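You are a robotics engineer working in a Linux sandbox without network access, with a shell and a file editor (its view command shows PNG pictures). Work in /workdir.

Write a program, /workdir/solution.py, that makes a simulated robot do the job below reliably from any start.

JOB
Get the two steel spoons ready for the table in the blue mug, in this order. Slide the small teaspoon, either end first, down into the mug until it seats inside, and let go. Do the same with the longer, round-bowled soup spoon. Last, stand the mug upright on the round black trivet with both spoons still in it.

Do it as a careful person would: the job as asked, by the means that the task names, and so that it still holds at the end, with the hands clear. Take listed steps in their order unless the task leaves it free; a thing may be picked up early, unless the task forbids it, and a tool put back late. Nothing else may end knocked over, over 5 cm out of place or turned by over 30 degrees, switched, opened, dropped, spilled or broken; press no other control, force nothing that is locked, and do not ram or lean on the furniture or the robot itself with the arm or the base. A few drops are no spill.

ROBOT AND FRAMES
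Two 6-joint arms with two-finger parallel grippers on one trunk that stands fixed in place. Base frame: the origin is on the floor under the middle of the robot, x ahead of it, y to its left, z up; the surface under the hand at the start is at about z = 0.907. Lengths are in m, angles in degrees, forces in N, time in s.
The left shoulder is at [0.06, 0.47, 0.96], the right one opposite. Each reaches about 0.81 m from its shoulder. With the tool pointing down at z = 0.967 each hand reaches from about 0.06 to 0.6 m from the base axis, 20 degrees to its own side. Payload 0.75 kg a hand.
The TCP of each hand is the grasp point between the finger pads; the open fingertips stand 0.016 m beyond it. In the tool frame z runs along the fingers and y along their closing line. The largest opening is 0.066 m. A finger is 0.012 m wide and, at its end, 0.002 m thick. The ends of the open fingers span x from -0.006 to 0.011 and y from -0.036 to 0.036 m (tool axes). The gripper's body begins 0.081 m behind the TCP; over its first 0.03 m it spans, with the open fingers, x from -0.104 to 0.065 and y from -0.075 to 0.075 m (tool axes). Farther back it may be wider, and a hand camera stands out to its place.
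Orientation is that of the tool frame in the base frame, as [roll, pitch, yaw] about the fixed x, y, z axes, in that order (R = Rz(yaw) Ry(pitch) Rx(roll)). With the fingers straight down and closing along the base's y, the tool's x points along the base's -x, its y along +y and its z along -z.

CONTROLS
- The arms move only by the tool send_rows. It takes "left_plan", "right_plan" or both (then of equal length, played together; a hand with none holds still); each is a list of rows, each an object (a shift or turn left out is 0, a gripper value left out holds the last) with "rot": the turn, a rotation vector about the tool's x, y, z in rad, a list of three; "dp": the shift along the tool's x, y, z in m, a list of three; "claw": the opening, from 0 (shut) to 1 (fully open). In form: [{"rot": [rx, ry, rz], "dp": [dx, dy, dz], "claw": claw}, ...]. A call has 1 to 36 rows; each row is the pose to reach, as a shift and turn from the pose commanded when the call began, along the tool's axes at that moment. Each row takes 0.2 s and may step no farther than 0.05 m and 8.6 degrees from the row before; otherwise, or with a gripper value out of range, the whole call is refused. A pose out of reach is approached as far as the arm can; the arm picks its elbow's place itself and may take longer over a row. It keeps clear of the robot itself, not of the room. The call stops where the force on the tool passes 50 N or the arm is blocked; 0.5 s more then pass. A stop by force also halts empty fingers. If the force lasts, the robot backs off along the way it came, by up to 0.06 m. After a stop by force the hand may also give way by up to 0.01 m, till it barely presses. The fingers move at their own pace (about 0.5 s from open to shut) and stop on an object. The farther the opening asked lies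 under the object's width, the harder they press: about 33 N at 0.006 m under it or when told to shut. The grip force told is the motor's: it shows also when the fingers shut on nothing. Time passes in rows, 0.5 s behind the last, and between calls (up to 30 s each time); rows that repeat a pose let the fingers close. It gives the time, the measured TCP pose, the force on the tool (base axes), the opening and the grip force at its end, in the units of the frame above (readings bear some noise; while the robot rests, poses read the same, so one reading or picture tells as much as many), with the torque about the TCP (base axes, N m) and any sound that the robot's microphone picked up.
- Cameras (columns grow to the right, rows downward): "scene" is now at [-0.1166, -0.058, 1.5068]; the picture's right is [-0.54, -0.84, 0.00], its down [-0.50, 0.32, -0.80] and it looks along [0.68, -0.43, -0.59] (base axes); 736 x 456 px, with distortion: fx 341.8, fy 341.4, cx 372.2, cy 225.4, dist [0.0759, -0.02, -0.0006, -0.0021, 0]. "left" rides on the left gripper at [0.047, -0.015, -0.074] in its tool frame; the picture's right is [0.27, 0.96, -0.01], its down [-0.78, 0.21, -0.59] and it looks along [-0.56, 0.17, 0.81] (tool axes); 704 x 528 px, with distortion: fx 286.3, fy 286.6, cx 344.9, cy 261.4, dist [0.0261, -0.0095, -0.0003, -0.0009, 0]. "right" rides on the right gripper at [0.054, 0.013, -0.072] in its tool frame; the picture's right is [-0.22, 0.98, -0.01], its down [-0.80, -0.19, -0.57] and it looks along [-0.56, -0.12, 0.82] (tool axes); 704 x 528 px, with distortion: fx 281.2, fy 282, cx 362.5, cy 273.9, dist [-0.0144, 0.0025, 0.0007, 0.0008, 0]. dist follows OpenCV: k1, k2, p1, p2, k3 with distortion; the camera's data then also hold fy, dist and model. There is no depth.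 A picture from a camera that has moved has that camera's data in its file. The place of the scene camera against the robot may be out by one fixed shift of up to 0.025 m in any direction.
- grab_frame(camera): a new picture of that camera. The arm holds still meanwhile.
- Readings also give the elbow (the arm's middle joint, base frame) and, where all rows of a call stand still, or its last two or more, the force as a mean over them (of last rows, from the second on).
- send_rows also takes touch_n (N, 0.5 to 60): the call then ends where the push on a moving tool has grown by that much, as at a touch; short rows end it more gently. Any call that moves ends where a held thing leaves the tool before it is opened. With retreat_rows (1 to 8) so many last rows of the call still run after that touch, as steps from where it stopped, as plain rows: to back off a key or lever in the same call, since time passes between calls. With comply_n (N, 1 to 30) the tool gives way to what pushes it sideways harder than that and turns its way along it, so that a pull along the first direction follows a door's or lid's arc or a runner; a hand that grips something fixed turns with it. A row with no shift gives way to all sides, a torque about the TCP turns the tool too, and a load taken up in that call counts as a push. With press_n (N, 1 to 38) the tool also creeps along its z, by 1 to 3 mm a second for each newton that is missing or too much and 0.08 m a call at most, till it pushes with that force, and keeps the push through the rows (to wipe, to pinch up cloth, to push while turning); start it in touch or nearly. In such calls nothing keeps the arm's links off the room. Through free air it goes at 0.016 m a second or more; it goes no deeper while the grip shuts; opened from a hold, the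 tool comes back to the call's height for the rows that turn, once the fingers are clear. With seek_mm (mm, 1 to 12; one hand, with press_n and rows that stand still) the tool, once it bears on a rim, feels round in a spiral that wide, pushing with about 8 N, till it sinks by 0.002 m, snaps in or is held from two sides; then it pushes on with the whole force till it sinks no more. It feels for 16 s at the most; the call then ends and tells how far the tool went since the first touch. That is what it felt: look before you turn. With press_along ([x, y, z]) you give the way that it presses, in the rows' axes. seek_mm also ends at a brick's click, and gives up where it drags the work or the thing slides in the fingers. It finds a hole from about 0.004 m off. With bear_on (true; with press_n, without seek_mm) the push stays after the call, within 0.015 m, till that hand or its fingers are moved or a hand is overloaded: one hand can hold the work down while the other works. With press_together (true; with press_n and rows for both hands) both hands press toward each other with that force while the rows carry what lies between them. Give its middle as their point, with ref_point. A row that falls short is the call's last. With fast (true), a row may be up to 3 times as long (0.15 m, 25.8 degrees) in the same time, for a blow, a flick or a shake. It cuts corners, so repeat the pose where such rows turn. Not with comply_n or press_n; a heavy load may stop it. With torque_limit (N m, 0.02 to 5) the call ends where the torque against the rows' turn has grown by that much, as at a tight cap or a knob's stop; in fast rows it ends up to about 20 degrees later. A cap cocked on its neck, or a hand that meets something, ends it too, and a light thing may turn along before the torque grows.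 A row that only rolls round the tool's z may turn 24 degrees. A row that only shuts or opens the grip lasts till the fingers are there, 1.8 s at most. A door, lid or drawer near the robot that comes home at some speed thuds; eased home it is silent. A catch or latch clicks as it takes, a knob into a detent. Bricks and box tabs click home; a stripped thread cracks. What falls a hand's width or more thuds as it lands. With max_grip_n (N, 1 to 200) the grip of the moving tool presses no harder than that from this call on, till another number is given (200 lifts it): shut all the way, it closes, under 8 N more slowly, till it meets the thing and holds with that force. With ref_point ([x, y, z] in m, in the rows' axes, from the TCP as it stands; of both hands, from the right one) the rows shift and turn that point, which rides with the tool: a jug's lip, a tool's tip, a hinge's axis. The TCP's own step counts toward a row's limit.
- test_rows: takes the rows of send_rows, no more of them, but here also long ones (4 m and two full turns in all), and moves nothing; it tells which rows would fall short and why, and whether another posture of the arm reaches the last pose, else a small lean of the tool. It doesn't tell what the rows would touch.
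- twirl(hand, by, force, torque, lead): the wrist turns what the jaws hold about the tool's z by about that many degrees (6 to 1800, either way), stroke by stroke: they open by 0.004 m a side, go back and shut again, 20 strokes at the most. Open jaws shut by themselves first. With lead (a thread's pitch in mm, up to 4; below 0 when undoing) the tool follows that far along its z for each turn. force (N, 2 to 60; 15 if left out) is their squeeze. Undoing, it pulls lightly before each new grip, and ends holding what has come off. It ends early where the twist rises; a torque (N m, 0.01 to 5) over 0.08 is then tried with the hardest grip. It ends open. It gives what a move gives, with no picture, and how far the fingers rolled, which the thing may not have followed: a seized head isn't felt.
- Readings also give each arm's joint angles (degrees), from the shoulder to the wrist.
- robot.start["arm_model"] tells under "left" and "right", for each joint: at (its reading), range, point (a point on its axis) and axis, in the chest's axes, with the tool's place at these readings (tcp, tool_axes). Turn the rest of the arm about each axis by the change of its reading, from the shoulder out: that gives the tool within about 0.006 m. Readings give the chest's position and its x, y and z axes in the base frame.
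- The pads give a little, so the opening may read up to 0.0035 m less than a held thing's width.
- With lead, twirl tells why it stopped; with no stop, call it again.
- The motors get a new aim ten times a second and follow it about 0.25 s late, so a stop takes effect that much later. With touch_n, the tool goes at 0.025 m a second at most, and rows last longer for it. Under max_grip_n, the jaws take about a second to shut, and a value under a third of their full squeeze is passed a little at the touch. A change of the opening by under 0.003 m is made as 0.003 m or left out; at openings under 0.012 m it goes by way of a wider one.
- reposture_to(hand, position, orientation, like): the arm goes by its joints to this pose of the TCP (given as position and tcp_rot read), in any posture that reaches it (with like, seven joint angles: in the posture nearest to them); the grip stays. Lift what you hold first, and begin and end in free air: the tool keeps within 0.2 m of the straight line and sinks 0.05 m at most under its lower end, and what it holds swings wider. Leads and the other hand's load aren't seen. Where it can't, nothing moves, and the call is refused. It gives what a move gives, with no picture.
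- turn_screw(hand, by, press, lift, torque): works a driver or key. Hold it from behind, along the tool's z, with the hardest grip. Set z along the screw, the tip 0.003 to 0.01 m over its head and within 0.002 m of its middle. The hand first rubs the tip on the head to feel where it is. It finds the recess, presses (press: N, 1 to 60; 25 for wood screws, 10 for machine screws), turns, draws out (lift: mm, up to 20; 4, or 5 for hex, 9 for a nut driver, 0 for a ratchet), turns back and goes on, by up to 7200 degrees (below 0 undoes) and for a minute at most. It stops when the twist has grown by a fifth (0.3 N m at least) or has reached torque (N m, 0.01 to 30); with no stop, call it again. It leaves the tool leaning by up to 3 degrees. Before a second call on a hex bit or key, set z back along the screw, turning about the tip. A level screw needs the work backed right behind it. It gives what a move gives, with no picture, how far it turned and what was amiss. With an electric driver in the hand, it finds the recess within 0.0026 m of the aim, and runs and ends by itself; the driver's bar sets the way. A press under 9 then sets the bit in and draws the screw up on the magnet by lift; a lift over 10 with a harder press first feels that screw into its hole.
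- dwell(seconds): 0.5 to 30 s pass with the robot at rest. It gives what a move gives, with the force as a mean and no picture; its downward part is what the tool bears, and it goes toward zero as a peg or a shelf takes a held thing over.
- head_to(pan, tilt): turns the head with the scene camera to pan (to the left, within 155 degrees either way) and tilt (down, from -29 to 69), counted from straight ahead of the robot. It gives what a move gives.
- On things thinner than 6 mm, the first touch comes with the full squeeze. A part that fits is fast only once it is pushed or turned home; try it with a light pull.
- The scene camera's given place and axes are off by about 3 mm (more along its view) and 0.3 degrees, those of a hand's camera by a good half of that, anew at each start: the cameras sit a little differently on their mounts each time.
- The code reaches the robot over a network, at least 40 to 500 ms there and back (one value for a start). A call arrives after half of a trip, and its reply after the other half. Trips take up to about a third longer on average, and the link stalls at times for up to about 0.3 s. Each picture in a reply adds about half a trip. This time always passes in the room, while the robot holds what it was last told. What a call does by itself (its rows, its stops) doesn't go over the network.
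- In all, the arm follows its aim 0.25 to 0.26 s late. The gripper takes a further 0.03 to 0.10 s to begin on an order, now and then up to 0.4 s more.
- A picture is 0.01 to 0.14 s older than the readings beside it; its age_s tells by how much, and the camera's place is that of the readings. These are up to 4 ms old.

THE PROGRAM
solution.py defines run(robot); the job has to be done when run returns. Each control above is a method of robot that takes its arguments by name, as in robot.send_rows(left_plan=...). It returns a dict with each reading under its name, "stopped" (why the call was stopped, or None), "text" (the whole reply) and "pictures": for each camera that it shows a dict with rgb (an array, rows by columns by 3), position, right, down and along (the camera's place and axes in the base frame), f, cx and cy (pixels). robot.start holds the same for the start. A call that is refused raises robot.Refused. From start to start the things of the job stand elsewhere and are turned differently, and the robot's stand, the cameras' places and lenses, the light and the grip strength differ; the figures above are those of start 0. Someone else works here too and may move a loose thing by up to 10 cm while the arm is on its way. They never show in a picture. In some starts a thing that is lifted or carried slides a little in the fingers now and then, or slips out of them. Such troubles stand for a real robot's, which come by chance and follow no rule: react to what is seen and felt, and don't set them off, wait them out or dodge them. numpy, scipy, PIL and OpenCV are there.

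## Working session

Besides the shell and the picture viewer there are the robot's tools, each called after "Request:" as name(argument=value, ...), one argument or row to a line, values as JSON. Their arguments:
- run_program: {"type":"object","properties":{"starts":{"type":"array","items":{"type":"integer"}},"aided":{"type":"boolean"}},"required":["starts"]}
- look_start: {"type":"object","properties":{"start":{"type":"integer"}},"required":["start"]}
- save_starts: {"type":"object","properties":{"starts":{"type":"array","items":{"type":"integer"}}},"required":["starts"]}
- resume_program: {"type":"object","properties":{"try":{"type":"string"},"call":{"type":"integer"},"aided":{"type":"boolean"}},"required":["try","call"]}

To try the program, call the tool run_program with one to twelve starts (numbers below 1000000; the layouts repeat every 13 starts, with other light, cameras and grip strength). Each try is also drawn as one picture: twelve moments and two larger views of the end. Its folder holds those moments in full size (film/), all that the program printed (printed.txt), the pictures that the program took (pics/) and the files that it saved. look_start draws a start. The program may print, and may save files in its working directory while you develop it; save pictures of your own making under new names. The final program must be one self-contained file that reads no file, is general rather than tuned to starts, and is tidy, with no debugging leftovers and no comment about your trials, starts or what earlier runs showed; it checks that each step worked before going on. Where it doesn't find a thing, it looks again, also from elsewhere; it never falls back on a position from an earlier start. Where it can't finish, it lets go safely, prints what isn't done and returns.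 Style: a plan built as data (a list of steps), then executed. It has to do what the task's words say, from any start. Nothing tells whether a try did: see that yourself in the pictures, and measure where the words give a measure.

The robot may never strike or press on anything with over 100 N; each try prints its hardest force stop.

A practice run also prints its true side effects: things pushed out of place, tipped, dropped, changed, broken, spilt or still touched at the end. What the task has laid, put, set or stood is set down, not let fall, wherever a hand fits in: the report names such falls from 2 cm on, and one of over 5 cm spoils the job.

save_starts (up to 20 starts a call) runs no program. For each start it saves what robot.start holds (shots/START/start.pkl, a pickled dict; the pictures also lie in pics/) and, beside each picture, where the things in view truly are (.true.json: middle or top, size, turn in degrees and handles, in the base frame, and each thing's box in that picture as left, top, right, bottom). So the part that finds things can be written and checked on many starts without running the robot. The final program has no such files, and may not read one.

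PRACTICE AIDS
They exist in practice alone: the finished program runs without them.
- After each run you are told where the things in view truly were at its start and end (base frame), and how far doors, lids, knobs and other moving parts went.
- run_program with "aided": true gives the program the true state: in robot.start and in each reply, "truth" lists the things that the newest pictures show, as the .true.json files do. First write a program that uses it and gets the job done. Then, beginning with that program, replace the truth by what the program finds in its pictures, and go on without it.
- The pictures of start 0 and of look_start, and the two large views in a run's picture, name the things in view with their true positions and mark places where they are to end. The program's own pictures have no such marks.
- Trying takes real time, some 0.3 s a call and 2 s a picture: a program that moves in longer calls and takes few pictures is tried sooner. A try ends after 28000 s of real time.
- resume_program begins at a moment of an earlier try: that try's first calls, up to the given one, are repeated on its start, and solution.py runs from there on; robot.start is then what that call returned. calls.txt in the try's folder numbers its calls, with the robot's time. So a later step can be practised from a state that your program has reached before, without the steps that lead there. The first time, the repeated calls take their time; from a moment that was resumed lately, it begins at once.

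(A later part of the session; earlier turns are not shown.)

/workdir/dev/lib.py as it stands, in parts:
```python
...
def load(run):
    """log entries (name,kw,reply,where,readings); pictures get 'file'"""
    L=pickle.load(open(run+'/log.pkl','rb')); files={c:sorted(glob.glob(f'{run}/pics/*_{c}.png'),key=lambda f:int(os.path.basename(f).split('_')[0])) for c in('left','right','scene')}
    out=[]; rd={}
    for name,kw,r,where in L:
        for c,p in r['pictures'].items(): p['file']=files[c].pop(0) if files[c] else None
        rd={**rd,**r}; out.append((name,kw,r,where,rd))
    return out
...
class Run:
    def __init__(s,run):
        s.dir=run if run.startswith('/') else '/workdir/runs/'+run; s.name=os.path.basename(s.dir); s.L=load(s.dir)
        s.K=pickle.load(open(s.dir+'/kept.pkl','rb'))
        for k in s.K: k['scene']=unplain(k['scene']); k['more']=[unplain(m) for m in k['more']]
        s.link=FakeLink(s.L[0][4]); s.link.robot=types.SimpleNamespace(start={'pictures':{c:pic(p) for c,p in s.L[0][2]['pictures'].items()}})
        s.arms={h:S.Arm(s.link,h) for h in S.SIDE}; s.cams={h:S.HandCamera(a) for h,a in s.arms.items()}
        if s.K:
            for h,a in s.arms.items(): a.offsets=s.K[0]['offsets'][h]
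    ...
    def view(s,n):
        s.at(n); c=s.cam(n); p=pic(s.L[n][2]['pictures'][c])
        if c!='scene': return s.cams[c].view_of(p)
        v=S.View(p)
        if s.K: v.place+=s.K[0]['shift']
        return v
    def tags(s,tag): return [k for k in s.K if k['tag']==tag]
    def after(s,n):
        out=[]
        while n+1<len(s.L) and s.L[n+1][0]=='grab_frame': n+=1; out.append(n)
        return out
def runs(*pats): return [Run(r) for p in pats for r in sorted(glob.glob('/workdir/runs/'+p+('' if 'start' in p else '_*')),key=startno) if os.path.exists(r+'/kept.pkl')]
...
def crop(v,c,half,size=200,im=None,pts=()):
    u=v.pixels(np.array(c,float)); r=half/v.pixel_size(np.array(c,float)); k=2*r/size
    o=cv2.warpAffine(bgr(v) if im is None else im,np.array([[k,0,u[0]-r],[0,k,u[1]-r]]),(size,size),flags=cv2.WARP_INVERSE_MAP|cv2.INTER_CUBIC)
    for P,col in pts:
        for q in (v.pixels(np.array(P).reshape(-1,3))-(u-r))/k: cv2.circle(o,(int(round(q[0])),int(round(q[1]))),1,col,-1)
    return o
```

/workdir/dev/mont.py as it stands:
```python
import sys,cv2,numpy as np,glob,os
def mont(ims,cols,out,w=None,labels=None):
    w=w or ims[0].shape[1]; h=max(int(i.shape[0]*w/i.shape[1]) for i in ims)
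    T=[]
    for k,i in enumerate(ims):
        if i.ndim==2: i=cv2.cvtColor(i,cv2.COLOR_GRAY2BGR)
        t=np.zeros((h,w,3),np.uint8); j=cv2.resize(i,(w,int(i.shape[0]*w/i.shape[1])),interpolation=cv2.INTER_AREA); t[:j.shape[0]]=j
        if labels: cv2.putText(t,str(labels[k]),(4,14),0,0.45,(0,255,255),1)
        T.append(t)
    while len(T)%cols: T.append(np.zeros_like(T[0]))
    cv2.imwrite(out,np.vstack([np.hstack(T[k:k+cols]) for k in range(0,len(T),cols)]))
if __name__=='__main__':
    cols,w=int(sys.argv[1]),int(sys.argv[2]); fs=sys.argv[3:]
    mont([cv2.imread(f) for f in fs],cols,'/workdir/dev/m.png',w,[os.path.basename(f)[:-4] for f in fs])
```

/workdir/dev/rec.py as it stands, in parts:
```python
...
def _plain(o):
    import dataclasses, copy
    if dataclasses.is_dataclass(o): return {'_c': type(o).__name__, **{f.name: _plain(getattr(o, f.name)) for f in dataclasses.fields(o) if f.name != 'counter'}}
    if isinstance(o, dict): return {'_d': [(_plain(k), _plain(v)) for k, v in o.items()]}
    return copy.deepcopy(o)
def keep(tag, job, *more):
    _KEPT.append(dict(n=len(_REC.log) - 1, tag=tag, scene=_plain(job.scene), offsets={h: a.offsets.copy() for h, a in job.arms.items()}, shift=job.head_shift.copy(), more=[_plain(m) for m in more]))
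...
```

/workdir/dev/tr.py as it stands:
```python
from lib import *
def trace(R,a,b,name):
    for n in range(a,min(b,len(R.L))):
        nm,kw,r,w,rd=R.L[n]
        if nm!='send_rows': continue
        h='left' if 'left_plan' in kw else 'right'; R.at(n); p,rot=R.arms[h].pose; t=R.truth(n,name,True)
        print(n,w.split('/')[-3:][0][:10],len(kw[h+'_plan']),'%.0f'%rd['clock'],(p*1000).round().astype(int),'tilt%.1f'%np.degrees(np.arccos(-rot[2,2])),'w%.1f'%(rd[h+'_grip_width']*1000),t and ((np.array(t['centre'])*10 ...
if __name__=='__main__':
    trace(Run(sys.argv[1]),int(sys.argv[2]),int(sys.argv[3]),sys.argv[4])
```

Request:
run_program(
  starts=[12,27,29,30,31,33,34,37],
  aided=true,
)

```text
start 12: the program crashed; ended at 680 s after 411 calls; force stops 0; side effects: none; picture: runs/019_start12/film.png
truly, at the start (base frame, m): teaspoon middle [0.638, 0.215, 0.925], turned 134.0 degrees; mug middle [0.435, 0.082, 0.969], turned 112.0 degrees; soup spoon middle [0.392, -0.161, 0.927], turned -90.0 degrees; trivet middle [0.612, -0.124, 0.928], turned -19.0 degrees; bag of flour middle [0.603, -0.383, 1.013], turned 120.0 degrees; juice glass middle [0.619, -0.518, 0.963], turned -54.0 degrees
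truly, at the end (base frame, m): teaspoon middle [0.613, -0.117, 1.003], turned 171.0 degrees; mug middle [0.601, -0.11, 0.988], turned 101.0 degrees; soup spoon middle [0.615, -0.113, 1.016], turned -120.0 degrees; trivet middle [0.612, -0.124, 0.928], turned -19.0 degrees; bag of flour middle [0.603, -0.383, 1.013], turned 120.0 degrees
truly, parts that move: dial turns from 0 (shut) to 355 (open) degrees: 0 at the start, 0 to 0 on the way, 0 at the end; right crockery cupboard door turns from 0 (shut) to 108 (open) degrees: 0 at the start, 0 to 0 on the way, 0 at the end; top drawer unit drawer slides from 0 (shut) to 504 (open) mm: 0 at the start, 0 to 0 on the way, 0 at the end; second drawer unit drawer slides from 0 (shut) to 504 (open) mm: 0 at the start, 0 to 0 on the way, 0 at the end
While trying to lay the teaspoon ready to hand: stopped in row 1 (left hand): the held thing left the tool; the commanded pose is now the measured one
While trying to seat the soup spoon in the mug: the soup spoon is no longer where it was
While trying to seat the soup spoon in the mug: stopped in row 1 (right hand): the held thing left the tool; the commanded pose is now the measured one
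While trying to seat the soup spoon in the mug: the soup spoon is no longer where it was
Both spoons are in the mug, and the mug stands on the trivet.
Traceback (most recent call last):
  File "solution.py", line 1698, in run
    _pk.dump(_KEPT, open('kept.pkl', 'wb'))
    ~~~~~~~~^^^^^^^^^^^^^^^^^^^^^^^^^^^^^^^
_pickle.PicklingError: Can't pickle <class '<run_path>.SpoonGrip'>: import of module '<run_path>' failed

start 27: the program ran to its end; ended at 496 s after 338 calls; force stops 0; side effects: none; picture: runs/019_start27/film.png
truly, at the start (base frame, m): teaspoon middle [0.444, 0.388, 0.919], turned 97.0 degrees; mug middle [0.535, 0.14, 0.961], turned -1.0 degrees; soup spoon middle [0.371, -0.03, 0.921], turned 178.0 degrees; trivet middle [0.577, -0.192, 0.921], turned -26.0 degrees; juice glass middle [0.645, -0.452, 0.95], turned -78.0 degrees; lid middle [0.701, 0.204, 1.006], turned 58.0 degrees
truly, at the end (base frame, m): teaspoon middle [0.582, -0.198, 0.997], turned 107.0 degrees; mug middle [0.594, -0.194, 0.98], turned -8.0 degrees; soup spoon middle [0.593, -0.177, 1.012], turned -143.0 degrees; trivet middle [0.577, -0.192, 0.921], turned -26.0 degrees
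truly, parts that move: dial turns from 0 (shut) to 355 (open) degrees: 0 at the start, 0 to 0 on the way, 0 at the end; top drawer unit drawer slides from 0 (shut) to 476 (open) mm: 0 at the start, 0 to 0 on the way, 0 at the end; second drawer unit drawer slides from 0 (shut) to 476 (open) mm: 0 at the start, 0 to 0 on the way, 0 at the end
Both spoons are in the mug, and the mug stands on the trivet.

start 29: the program ran to its end; ended at 449 s after 328 calls; force stops 0; side effects: none; picture: runs/019_start29/film.png
truly, at the start (base frame, m): teaspoon middle [0.5, 0.267, 0.909], turned 180.0 degrees; mug middle [0.493, 0.09, 0.953], turned 50.0 degrees; soup spoon middle [0.542, -0.234, 0.911], turned -13.0 degrees; trivet middle [0.645, -0.079, 0.912], turned -83.0 degrees; pepper mill middle [0.619, -0.419, 0.992], turned 43.0 degrees; juice glass middle [0.689, -0.508, 0.947], turned -134.0 degrees
truly, at the end (base frame, m): teaspoon middle [0.653, -0.086, 0.987], turned 121.0 degrees; mug middle [0.657, -0.069, 0.972], turned 57.0 degrees; soup spoon middle [0.658, -0.069, 1.001], turned -134.0 degrees; trivet middle [0.645, -0.079, 0.912], turned -83.0 degrees
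truly, parts that move: dial turns from 0 (shut) to 355 (open) degrees: 0 at the start, 0 to 0 on the way, 0 at the end; top drawer unit drawer slides from 0 (shut) to 492 (open) mm: 0 at the start, 0 to 0 on the way, 0 at the end; second drawer unit drawer slides from 0 (shut) to 492 (open) mm: 0 at the start, 0 to 0 on the way, 0 at the end
Both spoons are in the mug, and the mug stands on the trivet.

start 30: the program ran to its end; ended at 377 s after 266 calls; force stops 0; side effects: none; picture: runs/019_start30/film.png
truly, at the start (base frame, m): teaspoon middle [0.438, 0.152, 0.914], turned -85.0 degrees; mug middle [0.342, -0.096, 0.956], turned -177.0 degrees; soup spoon middle [0.334, -0.38, 0.916], turned 99.0 degrees; trivet middle [0.545, -0.342, 0.917], turned 1.0 degrees; squash bottle middle [0.341, -0.625, 1.021], turned -123.0 degrees
truly, at the end (base frame, m): teaspoon middle [0.554, -0.35, 0.993], turned 104.0 degrees; mug middle [0.528, -0.339, 0.975], turned -170.0 degrees; soup spoon middle [0.559, -0.345, 1.003], turned 152.0 degrees; trivet middle [0.544, -0.343, 0.917], turned 1.0 degrees; squash bottle cap middle [0.341, -0.625, 1.131], turned -123.0 degrees; squash bottle middle [0.341, -0.625, 1.021], turned -123.0 degrees
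truly, parts that move: dial turns from 0 (shut) to 355 (open) degrees: 0 at the start, 0 to 0 on the way, 0 at the end; top drawer unit drawer slides from 0 (shut) to 506 (open) mm: 0 at the start, 0 to 0 on the way, 0 at the end; second drawer unit drawer slides from 0 (shut) to 506 (open) mm: 0 at the start, 0 to 0 on the way, 0 at the end
Both spoons are in the mug, and the mug stands on the trivet.

start 31: the program crashed; ended at 773 s after 496 calls; force stops 0; side effects: none; picture: runs/019_start31/film.png
truly, at the start (base frame, m): teaspoon middle [0.658, 0.042, 0.917], turned 80.0 degrees; mug middle [0.478, -0.062, 0.956], turned 179.0 degrees; soup spoon middle [0.391, -0.286, 0.919], turned 145.0 degrees; trivet middle [0.644, -0.231, 0.918], turned 67.0 degrees
truly, at the end (base frame, m): teaspoon middle [0.483, -0.02, 0.917], turned 170.0 degrees; mug middle [0.485, -0.072, 0.956], turned 175.0 degrees; soup spoon middle [0.391, -0.286, 0.919], turned 145.0 degrees; trivet middle [0.644, -0.231, 0.918], turned 67.0 degrees; box grater middle [0.535, -0.544, 1.027], turned 32.0 degrees
truly, parts that move: dial turns from 0 (shut) to 355 (open) degrees: 0 at the start, 0 to 0 on the way, 0 at the end; right crockery cupboard door turns from 0 (shut) to 108 (open) degrees: 0 at the start, 0 to 0 on the way, 0 at the end; left crockery cupboard door turns from 0 (shut) to 108 (open) degrees: 0 at the start, 0 to 0 on the way, 0 at the end; top drawer unit drawer slides from 0 (shut) to 504 (open) mm: 0 at the start, 0 to 0 on the way, 0 at the end
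With the teaspoon in hand: the teaspoon is not firmly in the fingers
While trying to seat the teaspoon in the mug: the teaspoon is not in the mug
While trying to seat the teaspoon in the mug: the teaspoon is no longer where it was
With the teaspoon in hand: stopped in row 10 (left hand): the held thing left the tool; the commanded pose is now the measured one
While trying to seat the teaspoon in the mug: the teaspoon is not in the mug
With the teaspoon in hand: the teaspoon is not firmly in the fingers
While trying to seat the teaspoon in the mug: the teaspoon is not in the mug
While trying to lay the teaspoon ready to hand: the teaspoon is not firmly in the fingers
While trying to lay the teaspoon ready to hand: the teaspoon is not firmly in the fingers
While trying to lay the teaspoon ready to hand: the teaspoon is not firmly in the fingers
While trying to lay the teaspoon ready to hand: the teaspoon is not firmly in the fingers
While trying to lay the teaspoon ready to hand: the teaspoon is not firmly in the fingers
While trying to seat the teaspoon in the mug: no grip gets the teaspoon from where it lies into the mug
While trying to seat the teaspoon in the mug: no grip gets the teaspoon from where it lies into the mug
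While trying to seat the teaspoon in the mug: no grip gets the teaspoon from where it lies into the mug
While trying to seat the teaspoon in the mug: no grip gets the teaspoon from where it lies into the mug
Not done: seat the teaspoon in the mug; seat the soup spoon in the mug; stand the mug on the trivet
Traceback (most recent call last):
  File "solution.py", line 1698, in run
    _pk.dump(_KEPT, open('kept.pkl', 'wb'))
    ~~~~~~~~^^^^^^^^^^^^^^^^^^^^^^^^^^^^^^^
_pickle.PicklingError: Can't pickle <class '<run_path>.SpoonGrip'>: import of module '<run_path>' failed

start 33: the program ran to its end; ended at 430 s after 310 calls; force stops 0; side effects: none; picture: runs/019_start33/film.png
truly, at the start (base frame, m): teaspoon middle [0.466, 0.247, 0.924], turned 145.0 degrees; mug middle [0.437, -0.056, 0.969], turned 40.0 degrees; soup spoon middle [0.43, -0.272, 0.926], turned 91.0 degrees; trivet middle [0.649, -0.102, 0.927], turned 85.0 degrees; juice glass middle [0.602, -0.593, 0.956], turned -60.0 degrees; top drawer unit drawer middle [0.538, -0.417, 0.786], slid to 0.0 (shut 0.0, open 0.492)
truly, at the end (base frame, m): teaspoon middle [0.665, -0.1, 1.002], turned 112.0 degrees; mug middle [0.665, -0.081, 0.988], turned 68.0 degrees; soup spoon middle [0.667, -0.081, 1.017], turned -125.0 degrees; trivet middle [0.649, -0.102, 0.927], turned 85.0 degrees
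truly, parts that move: top drawer unit drawer slides from 0 (shut) to 492 (open) mm: 0 at the start, 0 to 0 on the way, 0 at the end; left crockery cupboard door turns from 0 (shut) to 108 (open) degrees: 0 at the start, 0 to 0 on the way, 0 at the end; dial turns from 0 (shut) to 355 (open) degrees: 0 at the start, 0 to 0 on the way, 0 at the end; second drawer unit drawer slides from 0 (shut) to 492 (open) mm: 0 at the start, 0 to 0 on the way, 0 at the end
Both spoons are in the mug, and the mug stands on the trivet.

start 34: the program ran to its end; ended at 410 s after 318 calls; force stops 0; side effects: none; picture: runs/019_start34/film.png
truly, at the start (base frame, m): teaspoon middle [0.551, 0.129, 0.917], turned 83.0 degrees; mug middle [0.406, 0.001, 0.959], turned -112.0 degrees; soup spoon middle [0.346, -0.188, 0.919], turned 73.0 degrees; trivet middle [0.597, -0.179, 0.919], turned -79.0 degrees
truly, at the end (base frame, m): teaspoon middle [0.451, -0.144, 0.918], turned -68.0 degrees; mug middle [0.389, 0.013, 0.959], turned -112.0 degrees; soup spoon middle [0.346, -0.188, 0.919], turned 73.0 degrees; trivet middle [0.597, -0.179, 0.919], turned -79.0 degrees
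truly, parts that move: dial turns from 0 (shut) to 355 (open) degrees: 0 at the start, 0 to 0 on the way, 0 at the end; right crockery cupboard door turns from 0 (shut) to 108 (open) degrees: 0 at the start, 0 to 0 on the way, 0 at the end
While trying to seat the teaspoon in the mug: the teaspoon is not in the mug
While trying to lay the teaspoon ready to hand: the teaspoon is out of reach
While trying to lay the teaspoon ready to hand: the teaspoon is out of reach
While trying to lay the teaspoon ready to hand: the teaspoon is out of reach
While trying to lay the teaspoon ready to hand: the teaspoon is out of reach
While trying to lay the teaspoon ready to hand: the teaspoon is out of reach
While trying to seat the teaspoon in the mug: no grip gets the teaspoon from where it lies into the mug
While trying to seat the teaspoon in the mug: no grip gets the teaspoon from where it lies into the mug
While trying to seat the teaspoon in the mug: no grip gets the teaspoon from where it lies into the mug
While trying to seat the teaspoon in the mug: no grip gets the teaspoon from where it lies into the mug
While trying to seat the teaspoon in the mug: no grip gets the teaspoon from where it lies into the mug
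While trying to seat the teaspoon in the mug: no grip gets the teaspoon from where it lies into the mug
While trying to seat the teaspoon in the mug: no grip gets the teaspoon from where it lies into the mug
Not done: seat the teaspoon in the mug; seat the soup spoon in the mug; stand the mug on the trivet

start 37: the program ran to its end; ended at 488 s after 313 calls; force stops 2, the hardest at 50 N; side effects: none; picture: runs/019_start37/film.png
truly, at the start (base frame, m): teaspoon middle [0.353, 0.086, 0.926], turned 154.0 degrees; mug middle [0.574, 0.022, 0.969], turned 129.0 degrees; soup spoon middle [0.489, -0.364, 0.929], turned -31.0 degrees; trivet middle [0.598, -0.194, 0.928], turned 0.0 degrees; top drawer unit drawer middle [0.54, -0.424, 0.788], slid to 0.0 (shut 0.0, open 0.482)
truly, at the end (base frame, m): teaspoon middle [0.616, -0.197, 1.01], turned 131.0 degrees; mug middle [0.593, -0.179, 0.988], turned 103.0 degrees; soup spoon middle [0.623, -0.196, 1.022], turned -175.0 degrees; trivet middle [0.598, -0.194, 0.928], turned 0.0 degrees
truly, parts that move: top drawer unit drawer slides from 0 (shut) to 482 (open) mm: 0 at the start, 0 to 0 on the way, 0 at the end; dial turns from 0 (shut) to 355 (open) degrees: 0 at the start, 0 to 0 on the way, 0 at the end; right crockery cupboard door turns from 0 (shut) to 108 (open) degrees: 0 at the start, 0 to 0 on the way, 0 at the end; second drawer unit drawer slides from 0 (shut) to 482 (open) mm: 0 at the start, 0 to 0 on the way, 0 at the end; third drawer unit drawer slides from 0 (shut) to 482 (open) mm: 0 at the start, 0 to 0 on the way, 0 at the end
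While trying to bring the mug within easy reach: stopped in row 4 (left hand): the force on the tool passed its limit at 50 N (the readings are from after the stop); the commanded pose is now the measured one
Both spoons are in the mug, and the mug stands on the trivet.
```

```bash
cd /workdir/dev; python3 - <<'E'
s=open('rec.py').read()
s=s.replace("    return copy.deepcopy(o)\n","    if isinstance(o, tuple): return ()\n    return copy.deepcopy(o)\n")
open('rec.py','w').write(s)
s=open('lib.py').read()
s=s.replace("        s.K=pickle.load(open(s.dir+'/kept.pkl','rb'))\n","        try: s.K=pickle.load(open(s.dir+'/kept.pkl','rb'))\n        except Exception: s.K=[]\n")
open('lib.py','w').write(s)
E
cat > nt.sh <<'E'
#!/bin/sh
sed -E 's/Spoon\(kind=//g; s/radius=[^,]*, height=[^,]*, //; s/[()]//g; s/  +/ /g; s/likeness/lk/g; s/length/L/g' /workdir/runs/$1/notes.txt | cut -c1-${2:-210}
E
chmod +x nt.sh; python3 ev.py 019_start34 019_start31 019_start37 019_start12| cut -c1-150; ./nt.sh 019_start34 | head -32; ./nt.sh 019_start31 | head -75
```

```text
019_start34
    158 settle: teaspoon slid [ 7.  0. 12.] 
    197-198 seat_spoon/let_go: mug moved [ 1. -9.  0.] yaw -109>-111 tilt 1>0
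019_start31
0 STEP find the mug, the trivet and both spoons
69 observe Mugfoot=[0.415, 0.018, 0.914], handle=4.276 [ 0.591 -0.176 0.932] [teaspoon, tip=[0.553, 0.202, 0.914], yaw=1.449, L=0.136, lk=0.852, soup, tip=[ 0.366, -0.104, 0.914], yaw=1.282, L=0.171, lk=0.833]
69 STEP lay the teaspoon ready to hand
69 fetch 0.379 SpoonGriphand='left', back=0.061, tilt=-0.349, roll=3.141, skew=0.087
71 refit teaspoon, tip=[0.563, 0.195, 0.914], yaw=1.455, L=0.136, lk=0.491
74 refit teaspoon, tip=[0.563, 0.199, 0.914], yaw=1.453, L=0.136, lk=0.456
92 level -0.003
93 last teaspoon, tip=[0.563, 0.193, 0.910], yaw=1.452, L=0.136, lk=0.355
129 observe Mugfoot=[0.415, 0.018, 0.914], handle=4.276 [ 0.591 -0.176 0.932] [teaspoon, tip=[0.43 , 0.280, 0.914], yaw=1.446, L=0.130, lk=0.868, soup, tip=[ 0.376, -0.100, 0.914], yaw=1.263, L=0.166, lk=0.763]
129 STEP seat the teaspoon in the mug
129 grip 1.325 SpoonGriphand='left', back=0.091, tilt=0.349, roll=0.0, skew=0.0
131 refit teaspoon, tip=[0.431, 0.281, 0.914], yaw=1.464, L=0.130, lk=0.568
133 refit teaspoon, tip=[0.432, 0.280, 0.914], yaw=1.435, L=0.130, lk=0.546
155 level -0.001
156 last teaspoon, tip=[0.431, 0.281, 0.913], yaw=1.451, L=0.130, lk=0.523
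158 insertion 0.623 -70.0 22.0
161 watch [[-0.004, -0.000, -0. ], [-0.004, -0.000, 0. ]]
161 insertion 0.623 -70.0 22.0
164 watch [[ 0., -0., -0.], [-0.000, -0. , 0. ]]
171 watch [[ 0., -0., -0.], [-0.000, -0.000, 0. ]]
197 seated [-0. 0.001 0.000]
210 observe Mugfoot=[0.399, 0.030, 0.914], handle=4.276 [ 0.591 -0.176 0.932] [soup, tip=[ 0.376, -0.100, 0.914], yaw=1.261, L=0.166, lk=0.771]
210 handle 0.143 52.000
279 observe Mugfoot=[0.398, 0.030, 0.913], handle=4.276 [ 0.592 -0.173 0.931] [soup, tip=[ 0.367 , -0.103, 0.913], yaw=1.291, L=0.172, lk=0.847, teaspoon, tip=[ 0.547, -0.867, 0.913], yaw=-1.716, L=0.133, lk=0.
279 TROUBLE the teaspoon is not in the mug
282 observe Mugfoot=[0.398, 0.030, 0.913], handle=4.276 [ 0.592 -0.173 0.931] [soup, tip=[ 0.375, -0.099, 0.913], yaw=1.273, L=0.167, lk=0.775, teaspoon, tip=[ 0.546, -0.868, 0.913], yaw=-1.713, L=0.138, lk=0.6
282 STEP lay the teaspoon ready to hand
282 fetch 41.151 SpoonGriphand='right', back=0.062, tilt=0.610, roll=0.0, skew=0.087
282 TROUBLE the teaspoon is out of reach
285 observe Mugfoot=[0.398, 0.030, 0.913], handle=4.276 [ 0.592 -0.173 0.931] [soup, tip=[ 0.375, -0.099, 0.913], yaw=1.277, L=0.167, lk=0.778, teaspoon, tip=[ 0.547, -0.868, 0.913], yaw=-1.712, L=0.132, lk=0.6
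285 STEP lay the teaspoon ready to hand
285 fetch 41.151 SpoonGriphand='right', back=0.059, tilt=0.610, roll=0.0, skew=0.087Traceback (most recent call last):
  File "/workdir/dev/ev.py", line 29, in <module>
    print(R.name); [print('   ',e) for e in events(R)]
                                            ~~~~~~^^^
  File "/workdir/dev/ev.py", line 16, in events
    if 0.0012<rd[h+'_grip_width']<0.016 and np.linalg.norm(c-p)<0.1 and (('move_mug' in w or 'set_mug_down' in w)==(t['name']=='mug')) and t['name']!='trivet' and not (t['name']!='mug' and t['tilt']>40 and t['name']!=spoonname(R,n)): held=h
                                                                                                                                                                                                                         ~~~~~~~~~^^^^^
  File "/workdir/dev/ev.py", line 5, in spoonname
    for l in open(R.dir+'/notes.txt'):
             ~~~~^^^^^^^^^^^^^^^^^^^^
FileNotFoundError: [Errno 2] No such file or directory: '/workdir/runs/019_start31/notes.txt'
sed: can't read /workdir/runs/019_start31/notes.txt: No such file or directory
```

```bash
cd /workdir/dev; touch ../runs/019_start31/notes.txt ../runs/019_start12/notes.txt; python3 acc.py 019_start34 019_start27 019_start29 019_start30 019_start33 019_start37| cut -c1-200;  python3 tr.py 019_start34 134 203 teaspoon | cut -c1-120
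```

```text
start34   mug[3,1,5] h-3 triv[-6,3] s[3,1] r[-7,1] l[1,3]
      94 l tea lat-6 back55/134 z19 dyaw2 tilt0>1>2 w4.3 F27
      157 l tea lat-5 back95/134 z22 dyaw-0 tilt0>2>26 w6.6 F27 | over [15,-5,2] low13 bel92/131 t20 tilt97(68) w6.6 | seated [52,-3,12] low26
start27   mug[-8,-8,5] h6 triv[-9,-3] s[-8,-8] r[-4,-8] l[-7,-9]
      144 l tea lat10 back102/143 z22 dyaw1 tilt0>1>2 w6.7 F33 | over [11,-5,-3] low8 bel90/138 t30 tilt71(68) w6.7 | seated [-2,-1,2] low3
      219 r sou lat-1 back118/182 z15 dyaw-1 tilt0>0>1 w9.0 F33 | over [-2,-7,0] low16 bel120/181 t0 tilt76(75) w9.0 | seated [15,-5,6] low4
start29   mug[-1,0,3] h5 triv[-5,-1] s[-1,0] r[-7,-4] l[-2,2]
      92 l tea lat-1 back63/135 z13 dyaw0 tilt0>4>3 w5.1 F20
      150 l tea lat-4 back108/135 z16 dyaw1 tilt5>8>7 w7.0 F20 | over [-2,-7,-1] low10 bel99/135 t20 tilt68(68) w7.0 | seated [-2,-5,3] low3
      226 r sou lat-1 back118/172 z14 dyaw-0 tilt0>0>2 w8.2 F20 | over [-4,-2,9] low21 bel121/172 t10 tilt83(82) w8.2 | seated [3,0,11] low6
start30   mug[-6,0,8] h-3 triv[-7,2] s[-6,0] r[-5,-1] l[-8,2]
      94 l tea lat-3 back102/129 z20 dyaw0 tilt0>0>1 w6.5 F33 | over [-2,-3,4] low20 bel95/126 t30 tilt82(82) w6.5 | seated [-3,-3,3] low6
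      166 r sou lat4 back112/164 z20 dyaw0 tilt0>0>1 w7.7 F33 | over [1,-1,-2] low15 bel108/162 t10 tilt74(75) w7.7 | seated [3,-2,3] low2
start33   mug[0,1,2] h5 triv[-1,1] s[0,1] r[1,2] l[-1,3]
      93 l tea lat1 back58/136 z16 dyaw1 tilt0>4>4 w4.0 F32
      154 l tea lat-0 back98/136 z15 dyaw1 tilt0>2>0 w6.0 F33 | over [-5,4,-1] low15 bel86/133 t30 tilt83(82) w6.0 | seated [-5,3,-1] low14
      214 r sou lat3 back111/172 z20 dyaw0 tilt0>0>2 w7.5 F33 | over [10,-1,8] low21 bel115/175 t20 tilt71(68) w7.3 | seated [4,0,11] low3
start37   mug[-3,-2,-1] h-4 triv[0,-4] s[-3,-2] r[-1,-3] l[-4,-3]
      127 l tea lat0 back103/150 z15 dyaw-1 tilt0>1>1 w7.5 F33 | over [2,-5,4] low17 bel110/150 t0 tilt82(82) w7.5 | seated [2,-5,4] low11
      204 r sou lat0 back116/191 z15 dyaw-1 tilt0>1>2 w8.3 F33 | over [-4,-1,-1] low11 bel116/193 t10 tilt68(68) w8.3 | seated [2,0,1] low1
134 put_in_mug 3 192 [422 177 972] tilt19.9 w36.0 ([417, 217, 917], 910, 82.0, 0)  
135 settle 3 193 [419 183 942] tilt20.2 w36.0 ([417, 217, 917], 910, 82.0, 0)  
136 settle 1 194 [419 186 938] tilt20.6 w36.0 ([417, 217, 917], 910, 82.0, 0)  
137 settle 1 195 [419 187 942] tilt20.5 w36.0 ([417, 217, 917], 910, 82.0, 0)  
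138 settle 1 196 [419 187 945] tilt20.2 w36.0 ([417, 217, 917], 910, 82.0, 0)  
139 sink 1 196 [419 187 945] tilt20.2 w36.0 ([417, 217, 917], 910, 82.0, 0)  
140 sink 1 197 [421 186 945] tilt19.9 w36.0 ([417, 217, 917], 910, 82.0, 0)  
141 sink 1 198 [421 185 945] tilt19.6 w36.0 ([417, 217, 917], 910, 82.0, 0)  
142 sink 1 199 [421 185 943] tilt19.5 w36.0 ([417, 217, 917], 910, 82.0, 0)  
143 sink 1 200 [421 185 939] tilt19.5 w36.0 ([417, 217, 917], 910, 82.0, 0)  
144 sink 1 200 [421 185 936] tilt19.4 w36.0 ([417, 217, 917], 910, 82.0, 0)  
145 sink 1 201 [421 185 935] tilt19.3 w36.0 ([417, 217, 917], 910, 82.0, 0)  
146 sink 1 202 [421 186 932] tilt19.3 w36.0 ([417, 217, 917], 910, 82.0, 0)  
147 sink 1 203 [420 187 928] tilt19.4 w36.0 ([417, 217, 917], 910, 82.0, 0)  
148 sink 1 204 [420 186 928] tilt19.4 w36.3 ([417, 217, 917], 910, 82.0, 0)  
149 sink 1 204 [420 186 928] tilt19.4 w36.6 ([417, 217, 917], 910, 82.0, 0)  
150 sink 1 205 [420 186 928] tilt19.2 w36.6 ([417, 217, 917], 910, 82.0, 0)  
151 ease_off 1 206 [420 186 928] tilt19.2 w36.6 ([417, 217, 917], 910, 82.0, 0)  
152 ease_off 1 207 [420 186 928] tilt19.2 w36.3 ([417, 217, 917], 910, 82.0, 0)  
153 ease_off 1 208 [420 187 928] tilt19.3 w36.0 ([417, 217, 917], 910, 82.0, 0)  
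154 ease_off 1 208 [419 187 929] tilt19.5 w36.0 ([417, 217, 917], 910, 82.0, 0)  
155 ease_off 1 209 [420 186 931] tilt19.3 w36.0 ([417, 217, 917], 910, 82.0, 0)  
157 put_in_mug 3 211 [421 186 932] tilt19.2 w6.6 ([420, 214, 917], 909, 82.0, 2)  
158 settle 4 212 [421 181 973] tilt19.6 w6.6 ([419, 207, 945], 909, 82.0, 26)  
159 carry_spoo 28 219 [ 425   -7 1131] tilt45.1 w6.6 ([423, -23, 1095], 1028, -75.0, 94)  
162 carry_spoo 2 220 [ 418   -3 1162] tilt48.5 w6.6 ([418, -21, 1128], 1060, -67.0, 97)  
165 settle 4 222 [ 417   -1 1126] tilt48.5 w6.6 ([416, -18, 1092], 1024, -67.0, 97)  
166 settle 1 223 [ 417    0 1125] tilt48.4 w6.6 ([417, -17, 1090], 1022, -64.0, 97)  
167 settle 1 223 [ 415    1 1123] tilt47.9 w6.6 ([415, -17, 1089], 1021, -67.0, 96)  
168 settle 1 224 [ 415    0 1124] tilt48.0 w6.6 ([415, -17, 1089], 1021, -67.0, 96)  
169 settle 1 225 [ 415    0 1124] tilt48.0 w6.6 ([414, -17, 1089], 1021, -67.0, 97)  
172 creep 2 226 [ 418    0 1113] tilt48.4 w6.6 ([417, -18, 1078], 1010, -66.0, 97)  
173 creep 2 227 [ 416    1 1085] tilt47.4 w6.6 ([415, -17, 1051], 983, -71.0, 97)  
174 creep 1 228 [ 414    6 1080] tilt47.8 w6.6 ([414, -12, 1045], 978, -70.0, 98)  
175 creep 2 229 [ 414    8 1068] tilt48.1 w6.6 ([414, -11, 1033], 965, -68.0, 99)  
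176 creep 2 230 [ 412    9 1055] tilt48.1 w6.6 ([411, -10, 1020], 952, -68.0, 99)  
177 creep 2 231 [ 411   11 1042] tilt48.3 w6.6 ([411, -8, 1007], 940, -68.0, 99)  
178 creep 2 232 [ 412   13 1034] tilt48.7 w6.6 ([412, -7, 999], 932, -66.0, 100)  
179 sink 1 233 [ 412   13 1033] tilt49.0 w6.6 ([413, -7, 999], 931, -65.0, 100)  
180 sink 1 234 [ 412   13 1030] tilt49.0 w6.6 ([412, -7, 996], 928, -65.0, 100)  
181 sink 1 235 [ 411   13 1029] tilt49.1 w6.6 ([412, -7, 994], 927, -65.0, 100)  
182 sink 1 236 [ 412   13 1028] tilt49.3 w6.6 ([412, -7, 994], 926, -66.0, 100)  
183 sink 1 236 [ 412   14 1024] tilt49.3 w6.6 ([412, -6, 990], 922, -66.0, 100)  
184 sink 1 237 [ 412   15 1022] tilt49.4 w6.6 ([412, -6, 988], 921, -65.0, 101)  
185 sink 1 238 [ 412   15 1021] tilt49.5 w6.6 ([412, -6, 987], 919, -65.0, 101)  
186 sink 1 239 [ 412   15 1019] tilt49.6 w6.6 ([412, -5, 985], 917, -65.0, 101)  
187 sink 1 240 [ 412   14 1017] tilt49.7 w6.6 ([413, -6, 982], 915, -65.0, 101)  
188 sink 1 240 [ 413   14 1016] tilt50.2 w6.6 ([413, -7, 982], 915, -65.0, 101)  
189 sink 1 241 [ 412   13 1016] tilt50.5 w6.6 ([413, -8, 982], 915, -65.0, 102)  
190 sink 1 242 [ 412   13 1015] tilt50.7 w6.6 ([414, -12, 982], 916, -68.0, 109)  
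191 sink 1 243 [ 412   13 1015] tilt51.0 w6.6 ([415, -14, 982], 917, -69.0, 113)  
192 sink 1 244 [ 413   13 1014] tilt51.3 w6.6 ([416, -18, 983], 922, -69.0, 121)  
193 ease_off 1 244 [ 412   13 1014] tilt51.2 w6.6 ([417, -20, 984], 925, -70.0, 126)  
194 ease_off 1 245 [ 412   13 1013] tilt51.0 w6.6 ([418, -23, 986], 932, -70.0, 133)  
195 ease_off 1 246 [ 412   14 1013] tilt50.7 w6.6 ([418, -24, 987], 934, -70.0, 135)  
196 ease_off 1 247 [ 412   14 1013] tilt50.4 w6.6 ([418, -23, 987], 934, -70.0, 135)  
197 ease_off 1 248 [ 412   13 1013] tilt50.5 w6.6 ([418, -24, 987], 934, -71.0, 135)  
198 seat_spoon 3 249 [ 413   13 1004] tilt49.5 w21.5 ([451, -144, 917], 909, -68.0, 178)  
199 creep 2 250 [ 411   16 1003] tilt47.6 w21.5 ([451, -144, 918], 907, -68.0, 176)  
200 creep 3 251 [ 407   24 1010] tilt45.9 w21.5 ([451, -144, 918], 907, -68.0, 176)  
201 creep 3 252 [ 409   26 1033] tilt48.0 w21.5 ([451, -144, 918], 907, -68.0, 176)  
202 creep 2 253 [ 407   31 1048] tilt48.6 w21.5 ([451, -144, 918], 907, -68.0, 176)  
```

View /workdir/runs/019_start34/film.png

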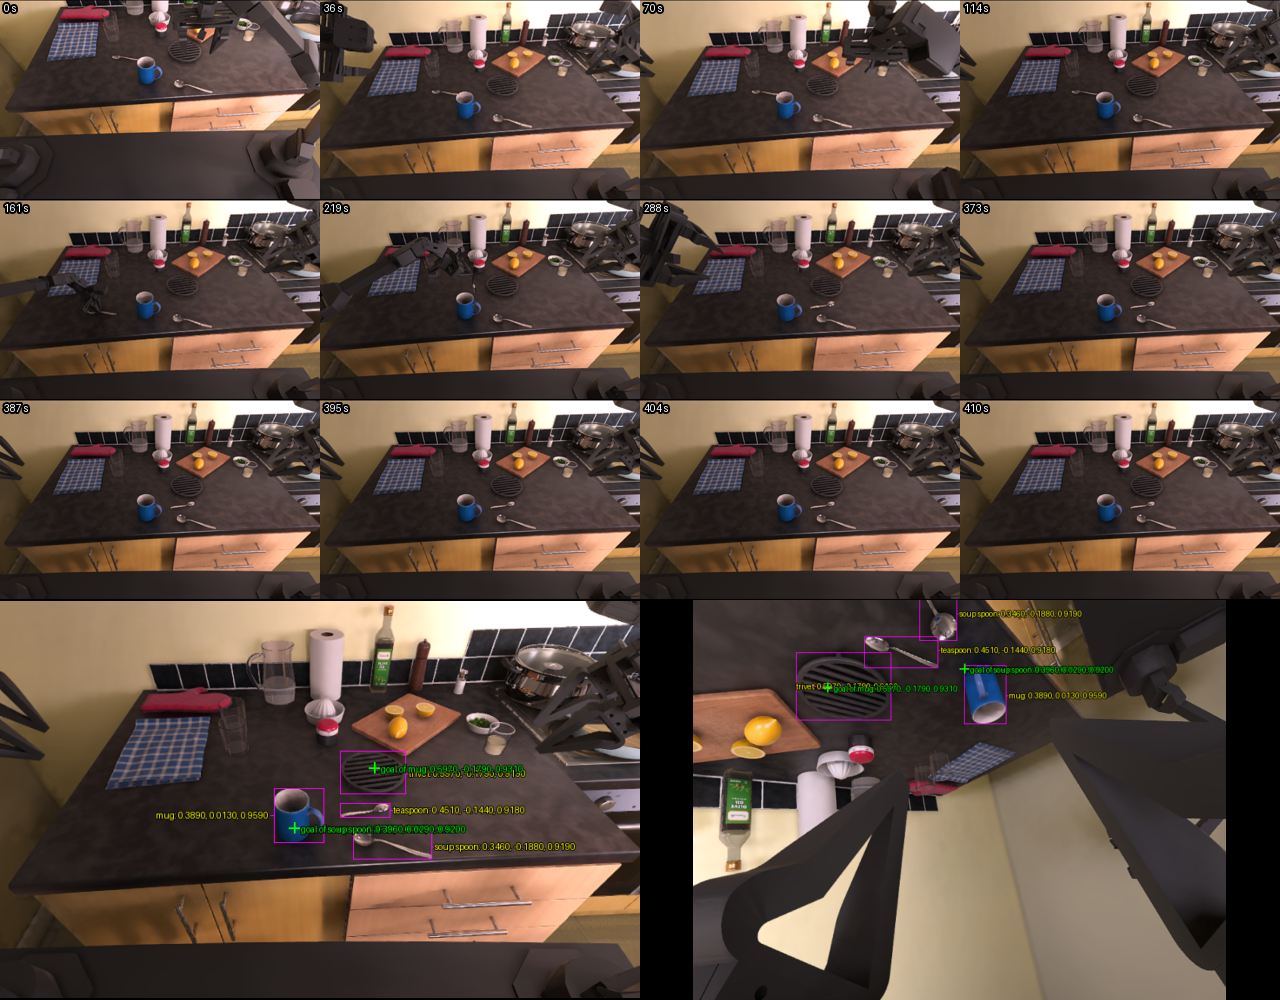

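```bash
cd /workdir/dev; python3 - <<'E'
from lib import *
ims=[]
for R in runs('019_start34','019_start27','019_start29','019_start30','019_start33','019_start37'):
    for k in R.tags('over'):
        for n in R.after(k['n']):
            v=R.view(n); ims.append(crop(v,k['scene'].mug.mouth+[0,0,0.05],0.13,260))
while len(ims)%6: ims.append(ims[0]*0)
cv2.imwrite('m.png',np.vstack([np.hstack(ims[i:i+6]) for i in range(0,len(ims),6)]))
# older hand-camera pictures with a held spoon
import glob
for run in sorted(glob.glob('/workdir/runs/*')):
    if not os.path.exists(run+'/log.pkl'): continue
    try: L=load(run)
    except Exception as e: continue
    f=[(n,os.path.basename(p['file'])) for n,e in enumerate(L) for c,p in e[2]['pictures'].items() if c!='scene' and 0.003<e[4][c+'_grip_width']<0.012 and p['file']]
    if f: print(run[14:],f)
E
```

```text
011_start10 [(83, '106_left.png'), (121, '148_right.png'), (127, '154_right.png'), (158, '188_right.png'), (162, '192_right.png')]
011_start4 [(82, '101_left.png'), (90, '109_left.png'), (122, '145_right.png'), (152, '176_right.png'), (157, '181_right.png')]
011_start7 [(85, '103_left.png'), (119, '141_right.png'), (125, '147_right.png'), (155, '179_right.png'), (161, '185_right.png')]
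012_start0 [(94, '115_right.png'), (170, '197_right.png'), (176, '203_right.png')]
012_start1 [(79, '096_left.png'), (84, '101_left.png'), (136, '158_left.png'), (194, '220_right.png'), (225, '253_right.png'), (231, '259_right.png')]
012_start11 [(81, '098_left.png'), (86, '103_left.png'), (138, '160_left.png'), (189, '215_right.png'), (227, '255_right.png'), (232, '260_right.png')]
012_start12 [(147, '176_left.png'), (254, '290_right.png'), (262, '298_right.png')]
012_start2 [(82, '104_left.png'), (86, '108_left.png'), (192, '224_left.png'), (272, '307_right.png'), (314, '351_right.png'), (321, '358_right.png')]
012_start3 [(88, '107_left.png'), (93, '112_left.png'), (151, '175_left.png'), (208, '236_right.png'), (246, '276_right.png'), (251, '281_right.png')]
012_start4 [(131, '154_left.png'), (177, '204_right.png'), (212, '241_right.png'), (218, '247_right.png')]
012_start5 [(149, '175_right.png'), (190, '219_right.png'), (194, '223_right.png')]
012_start6 [(150, '175_right.png'), (191, '219_right.png'), (195, '223_right.png')]
012_start7 [(101, '121_left.png'), (144, '168_right.png'), (184, '211_right.png'), (193, '220_right.png')]
012_start8 [(199, '228_left.png'), (267, '299_right.png'), (271, '303_right.png')]
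```

View /workdir/dev/m.png

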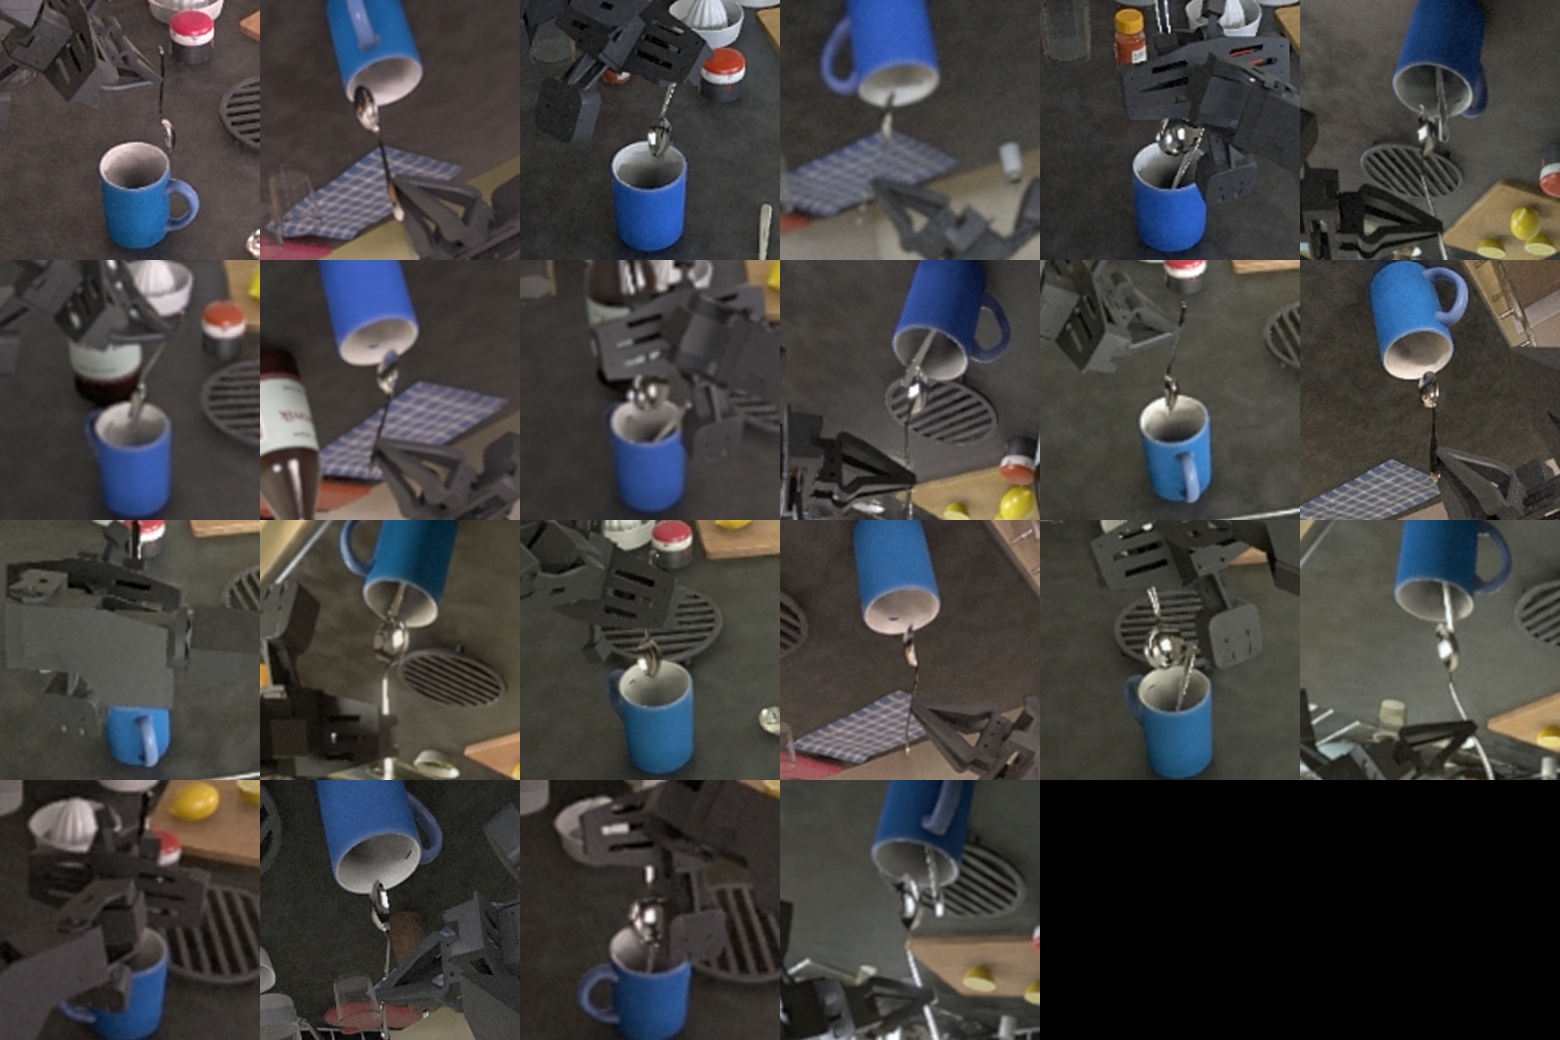

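```bash
cd /workdir/dev; python3 - <<'E'
import cv2,numpy as np
fs=['012_start0/pics/115_right.png','012_start1/pics/158_left.png','012_start1/pics/220_right.png','012_start11/pics/160_left.png','012_start12/pics/176_left.png','012_start2/pics/224_left.png']
ims=[cv2.resize((255*(cv2.imread('/workdir/runs/'+f)/255)**.75).astype(np.uint8),(528,396)) for f in fs]
cv2.imwrite('m.png',np.vstack([np.hstack(ims[i:i+3]) for i in range(0,len(ims),3)]))
E
python3 ev.py 019_start31 019_start37 019_start12| cut -c1-150
```

```text
019_start31
    94-95 settle/slide: teaspoon moved [-12.  11.   2.] yaw 112>111 tilt 89>93
    95-96 settle/slide: teaspoon moved [ 5.  2. 36.] yaw 111>112 tilt 93>91
    96-97 carry_spoon/travel: teaspoon moved [-177.  165.   22.] yaw 112>66 tilt 91>90
    97-98 settle/slide: teaspoon moved [ -4.   1. -27.] yaw 66>65 tilt 90>90
    98-99 settle/slide: teaspoon moved [ -1.  -2. -19.] yaw 65>65 tilt 90>92
    115-116 lay_down/let_go: teaspoon moved [-6.  4. -7.] yaw 65>71 tilt 92>18
    149-150 carry_spoon/travel: teaspoon LEFT [  76. -120.   58.] yaw 73>-67 tilt 19>52
    169-170 lay_down/let_go: teaspoon moved [-16.   3.  -6.] yaw 78>84 tilt 94>13
    185-186 settle/slide: teaspoon moved [-43.  37.   0.] yaw 84>88 tilt 13>3
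    220-221 carry_spoon/travel: teaspoon LEFT [  0. -19. -36.] yaw 88>76 tilt 5>13
    221 carry_spoon/travel: stopped in row 10 (left hand): the held thing left the tool; the comma
    255-256 carry_spoon/travel: teaspoon LEFT [ 104. -135.   48.] yaw 75>-83 tilt 12>63
    257-258 carry_spoon/travel: teaspoon moved [ -23.  102. -196.] yaw 111>174 tilt 99>8
    258 carry_spoon/travel: stopped in row 32 (left hand): the held thing left the tool; the comma
    297-298 recover/step_back: teaspoon moved [-1. -8. -4.] yaw 172>180 tilt 93>18
    337-338 recover/step_back: teaspoon moved [-2. -8. -4.] yaw 168>177 tilt 90>5
    376-377 recover/step_back: teaspoon moved [-3. -8. -4.] yaw 164>171 tilt 91>18
    419-420 recover/step_back: teaspoon moved [ -5. -11.  -4.] yaw 158>168 tilt 92>13
019_start37
    87 settle/slide: stopped in row 4 (left hand): the force on the tool passed its limit a
    89 settle/slide: stopped in row 4 (left hand): the force on the tool passed its limit a
    96-97 step_back/travel: mug moved [-75. -46.   0.] yaw 127>107 tilt 0>0
    249-250 seat_spoon/let_go: mug moved [ 9. -6.  0.] yaw 109>103 tilt 0>0
019_start12
    94 settle: teaspoon slid [ 1. -1. 12.] 
    94-95 carry_spoon/travel: teaspoon LEFT [ 15. -13. -30.] yaw 135>143 tilt 35>13
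    95 carry_spoon/travel: stopped in row 1 (left hand): the held thing left the tool; the comman
    185-186 carry_spoon/travel: teaspoon LEFT [ 72. -58.  43.] yaw 75>-44 tilt 4>43
    241-242 settle/slide: soup spoon moved [  9. -70.   0.] yaw -90>-89 tilt 0>0
    273-274 settle/slide: soup spoon LEFT [ -3.   5. -24.] yaw -90>-88 tilt 4>17
    274 settle/slide: stopped in row 1 (right hand): the held thing left the tool; the comma
    315-316 carry_spoon/travel: soup spoon LEFT [ 41. 290. 181.] yaw -88>-88 tilt 17>84
```

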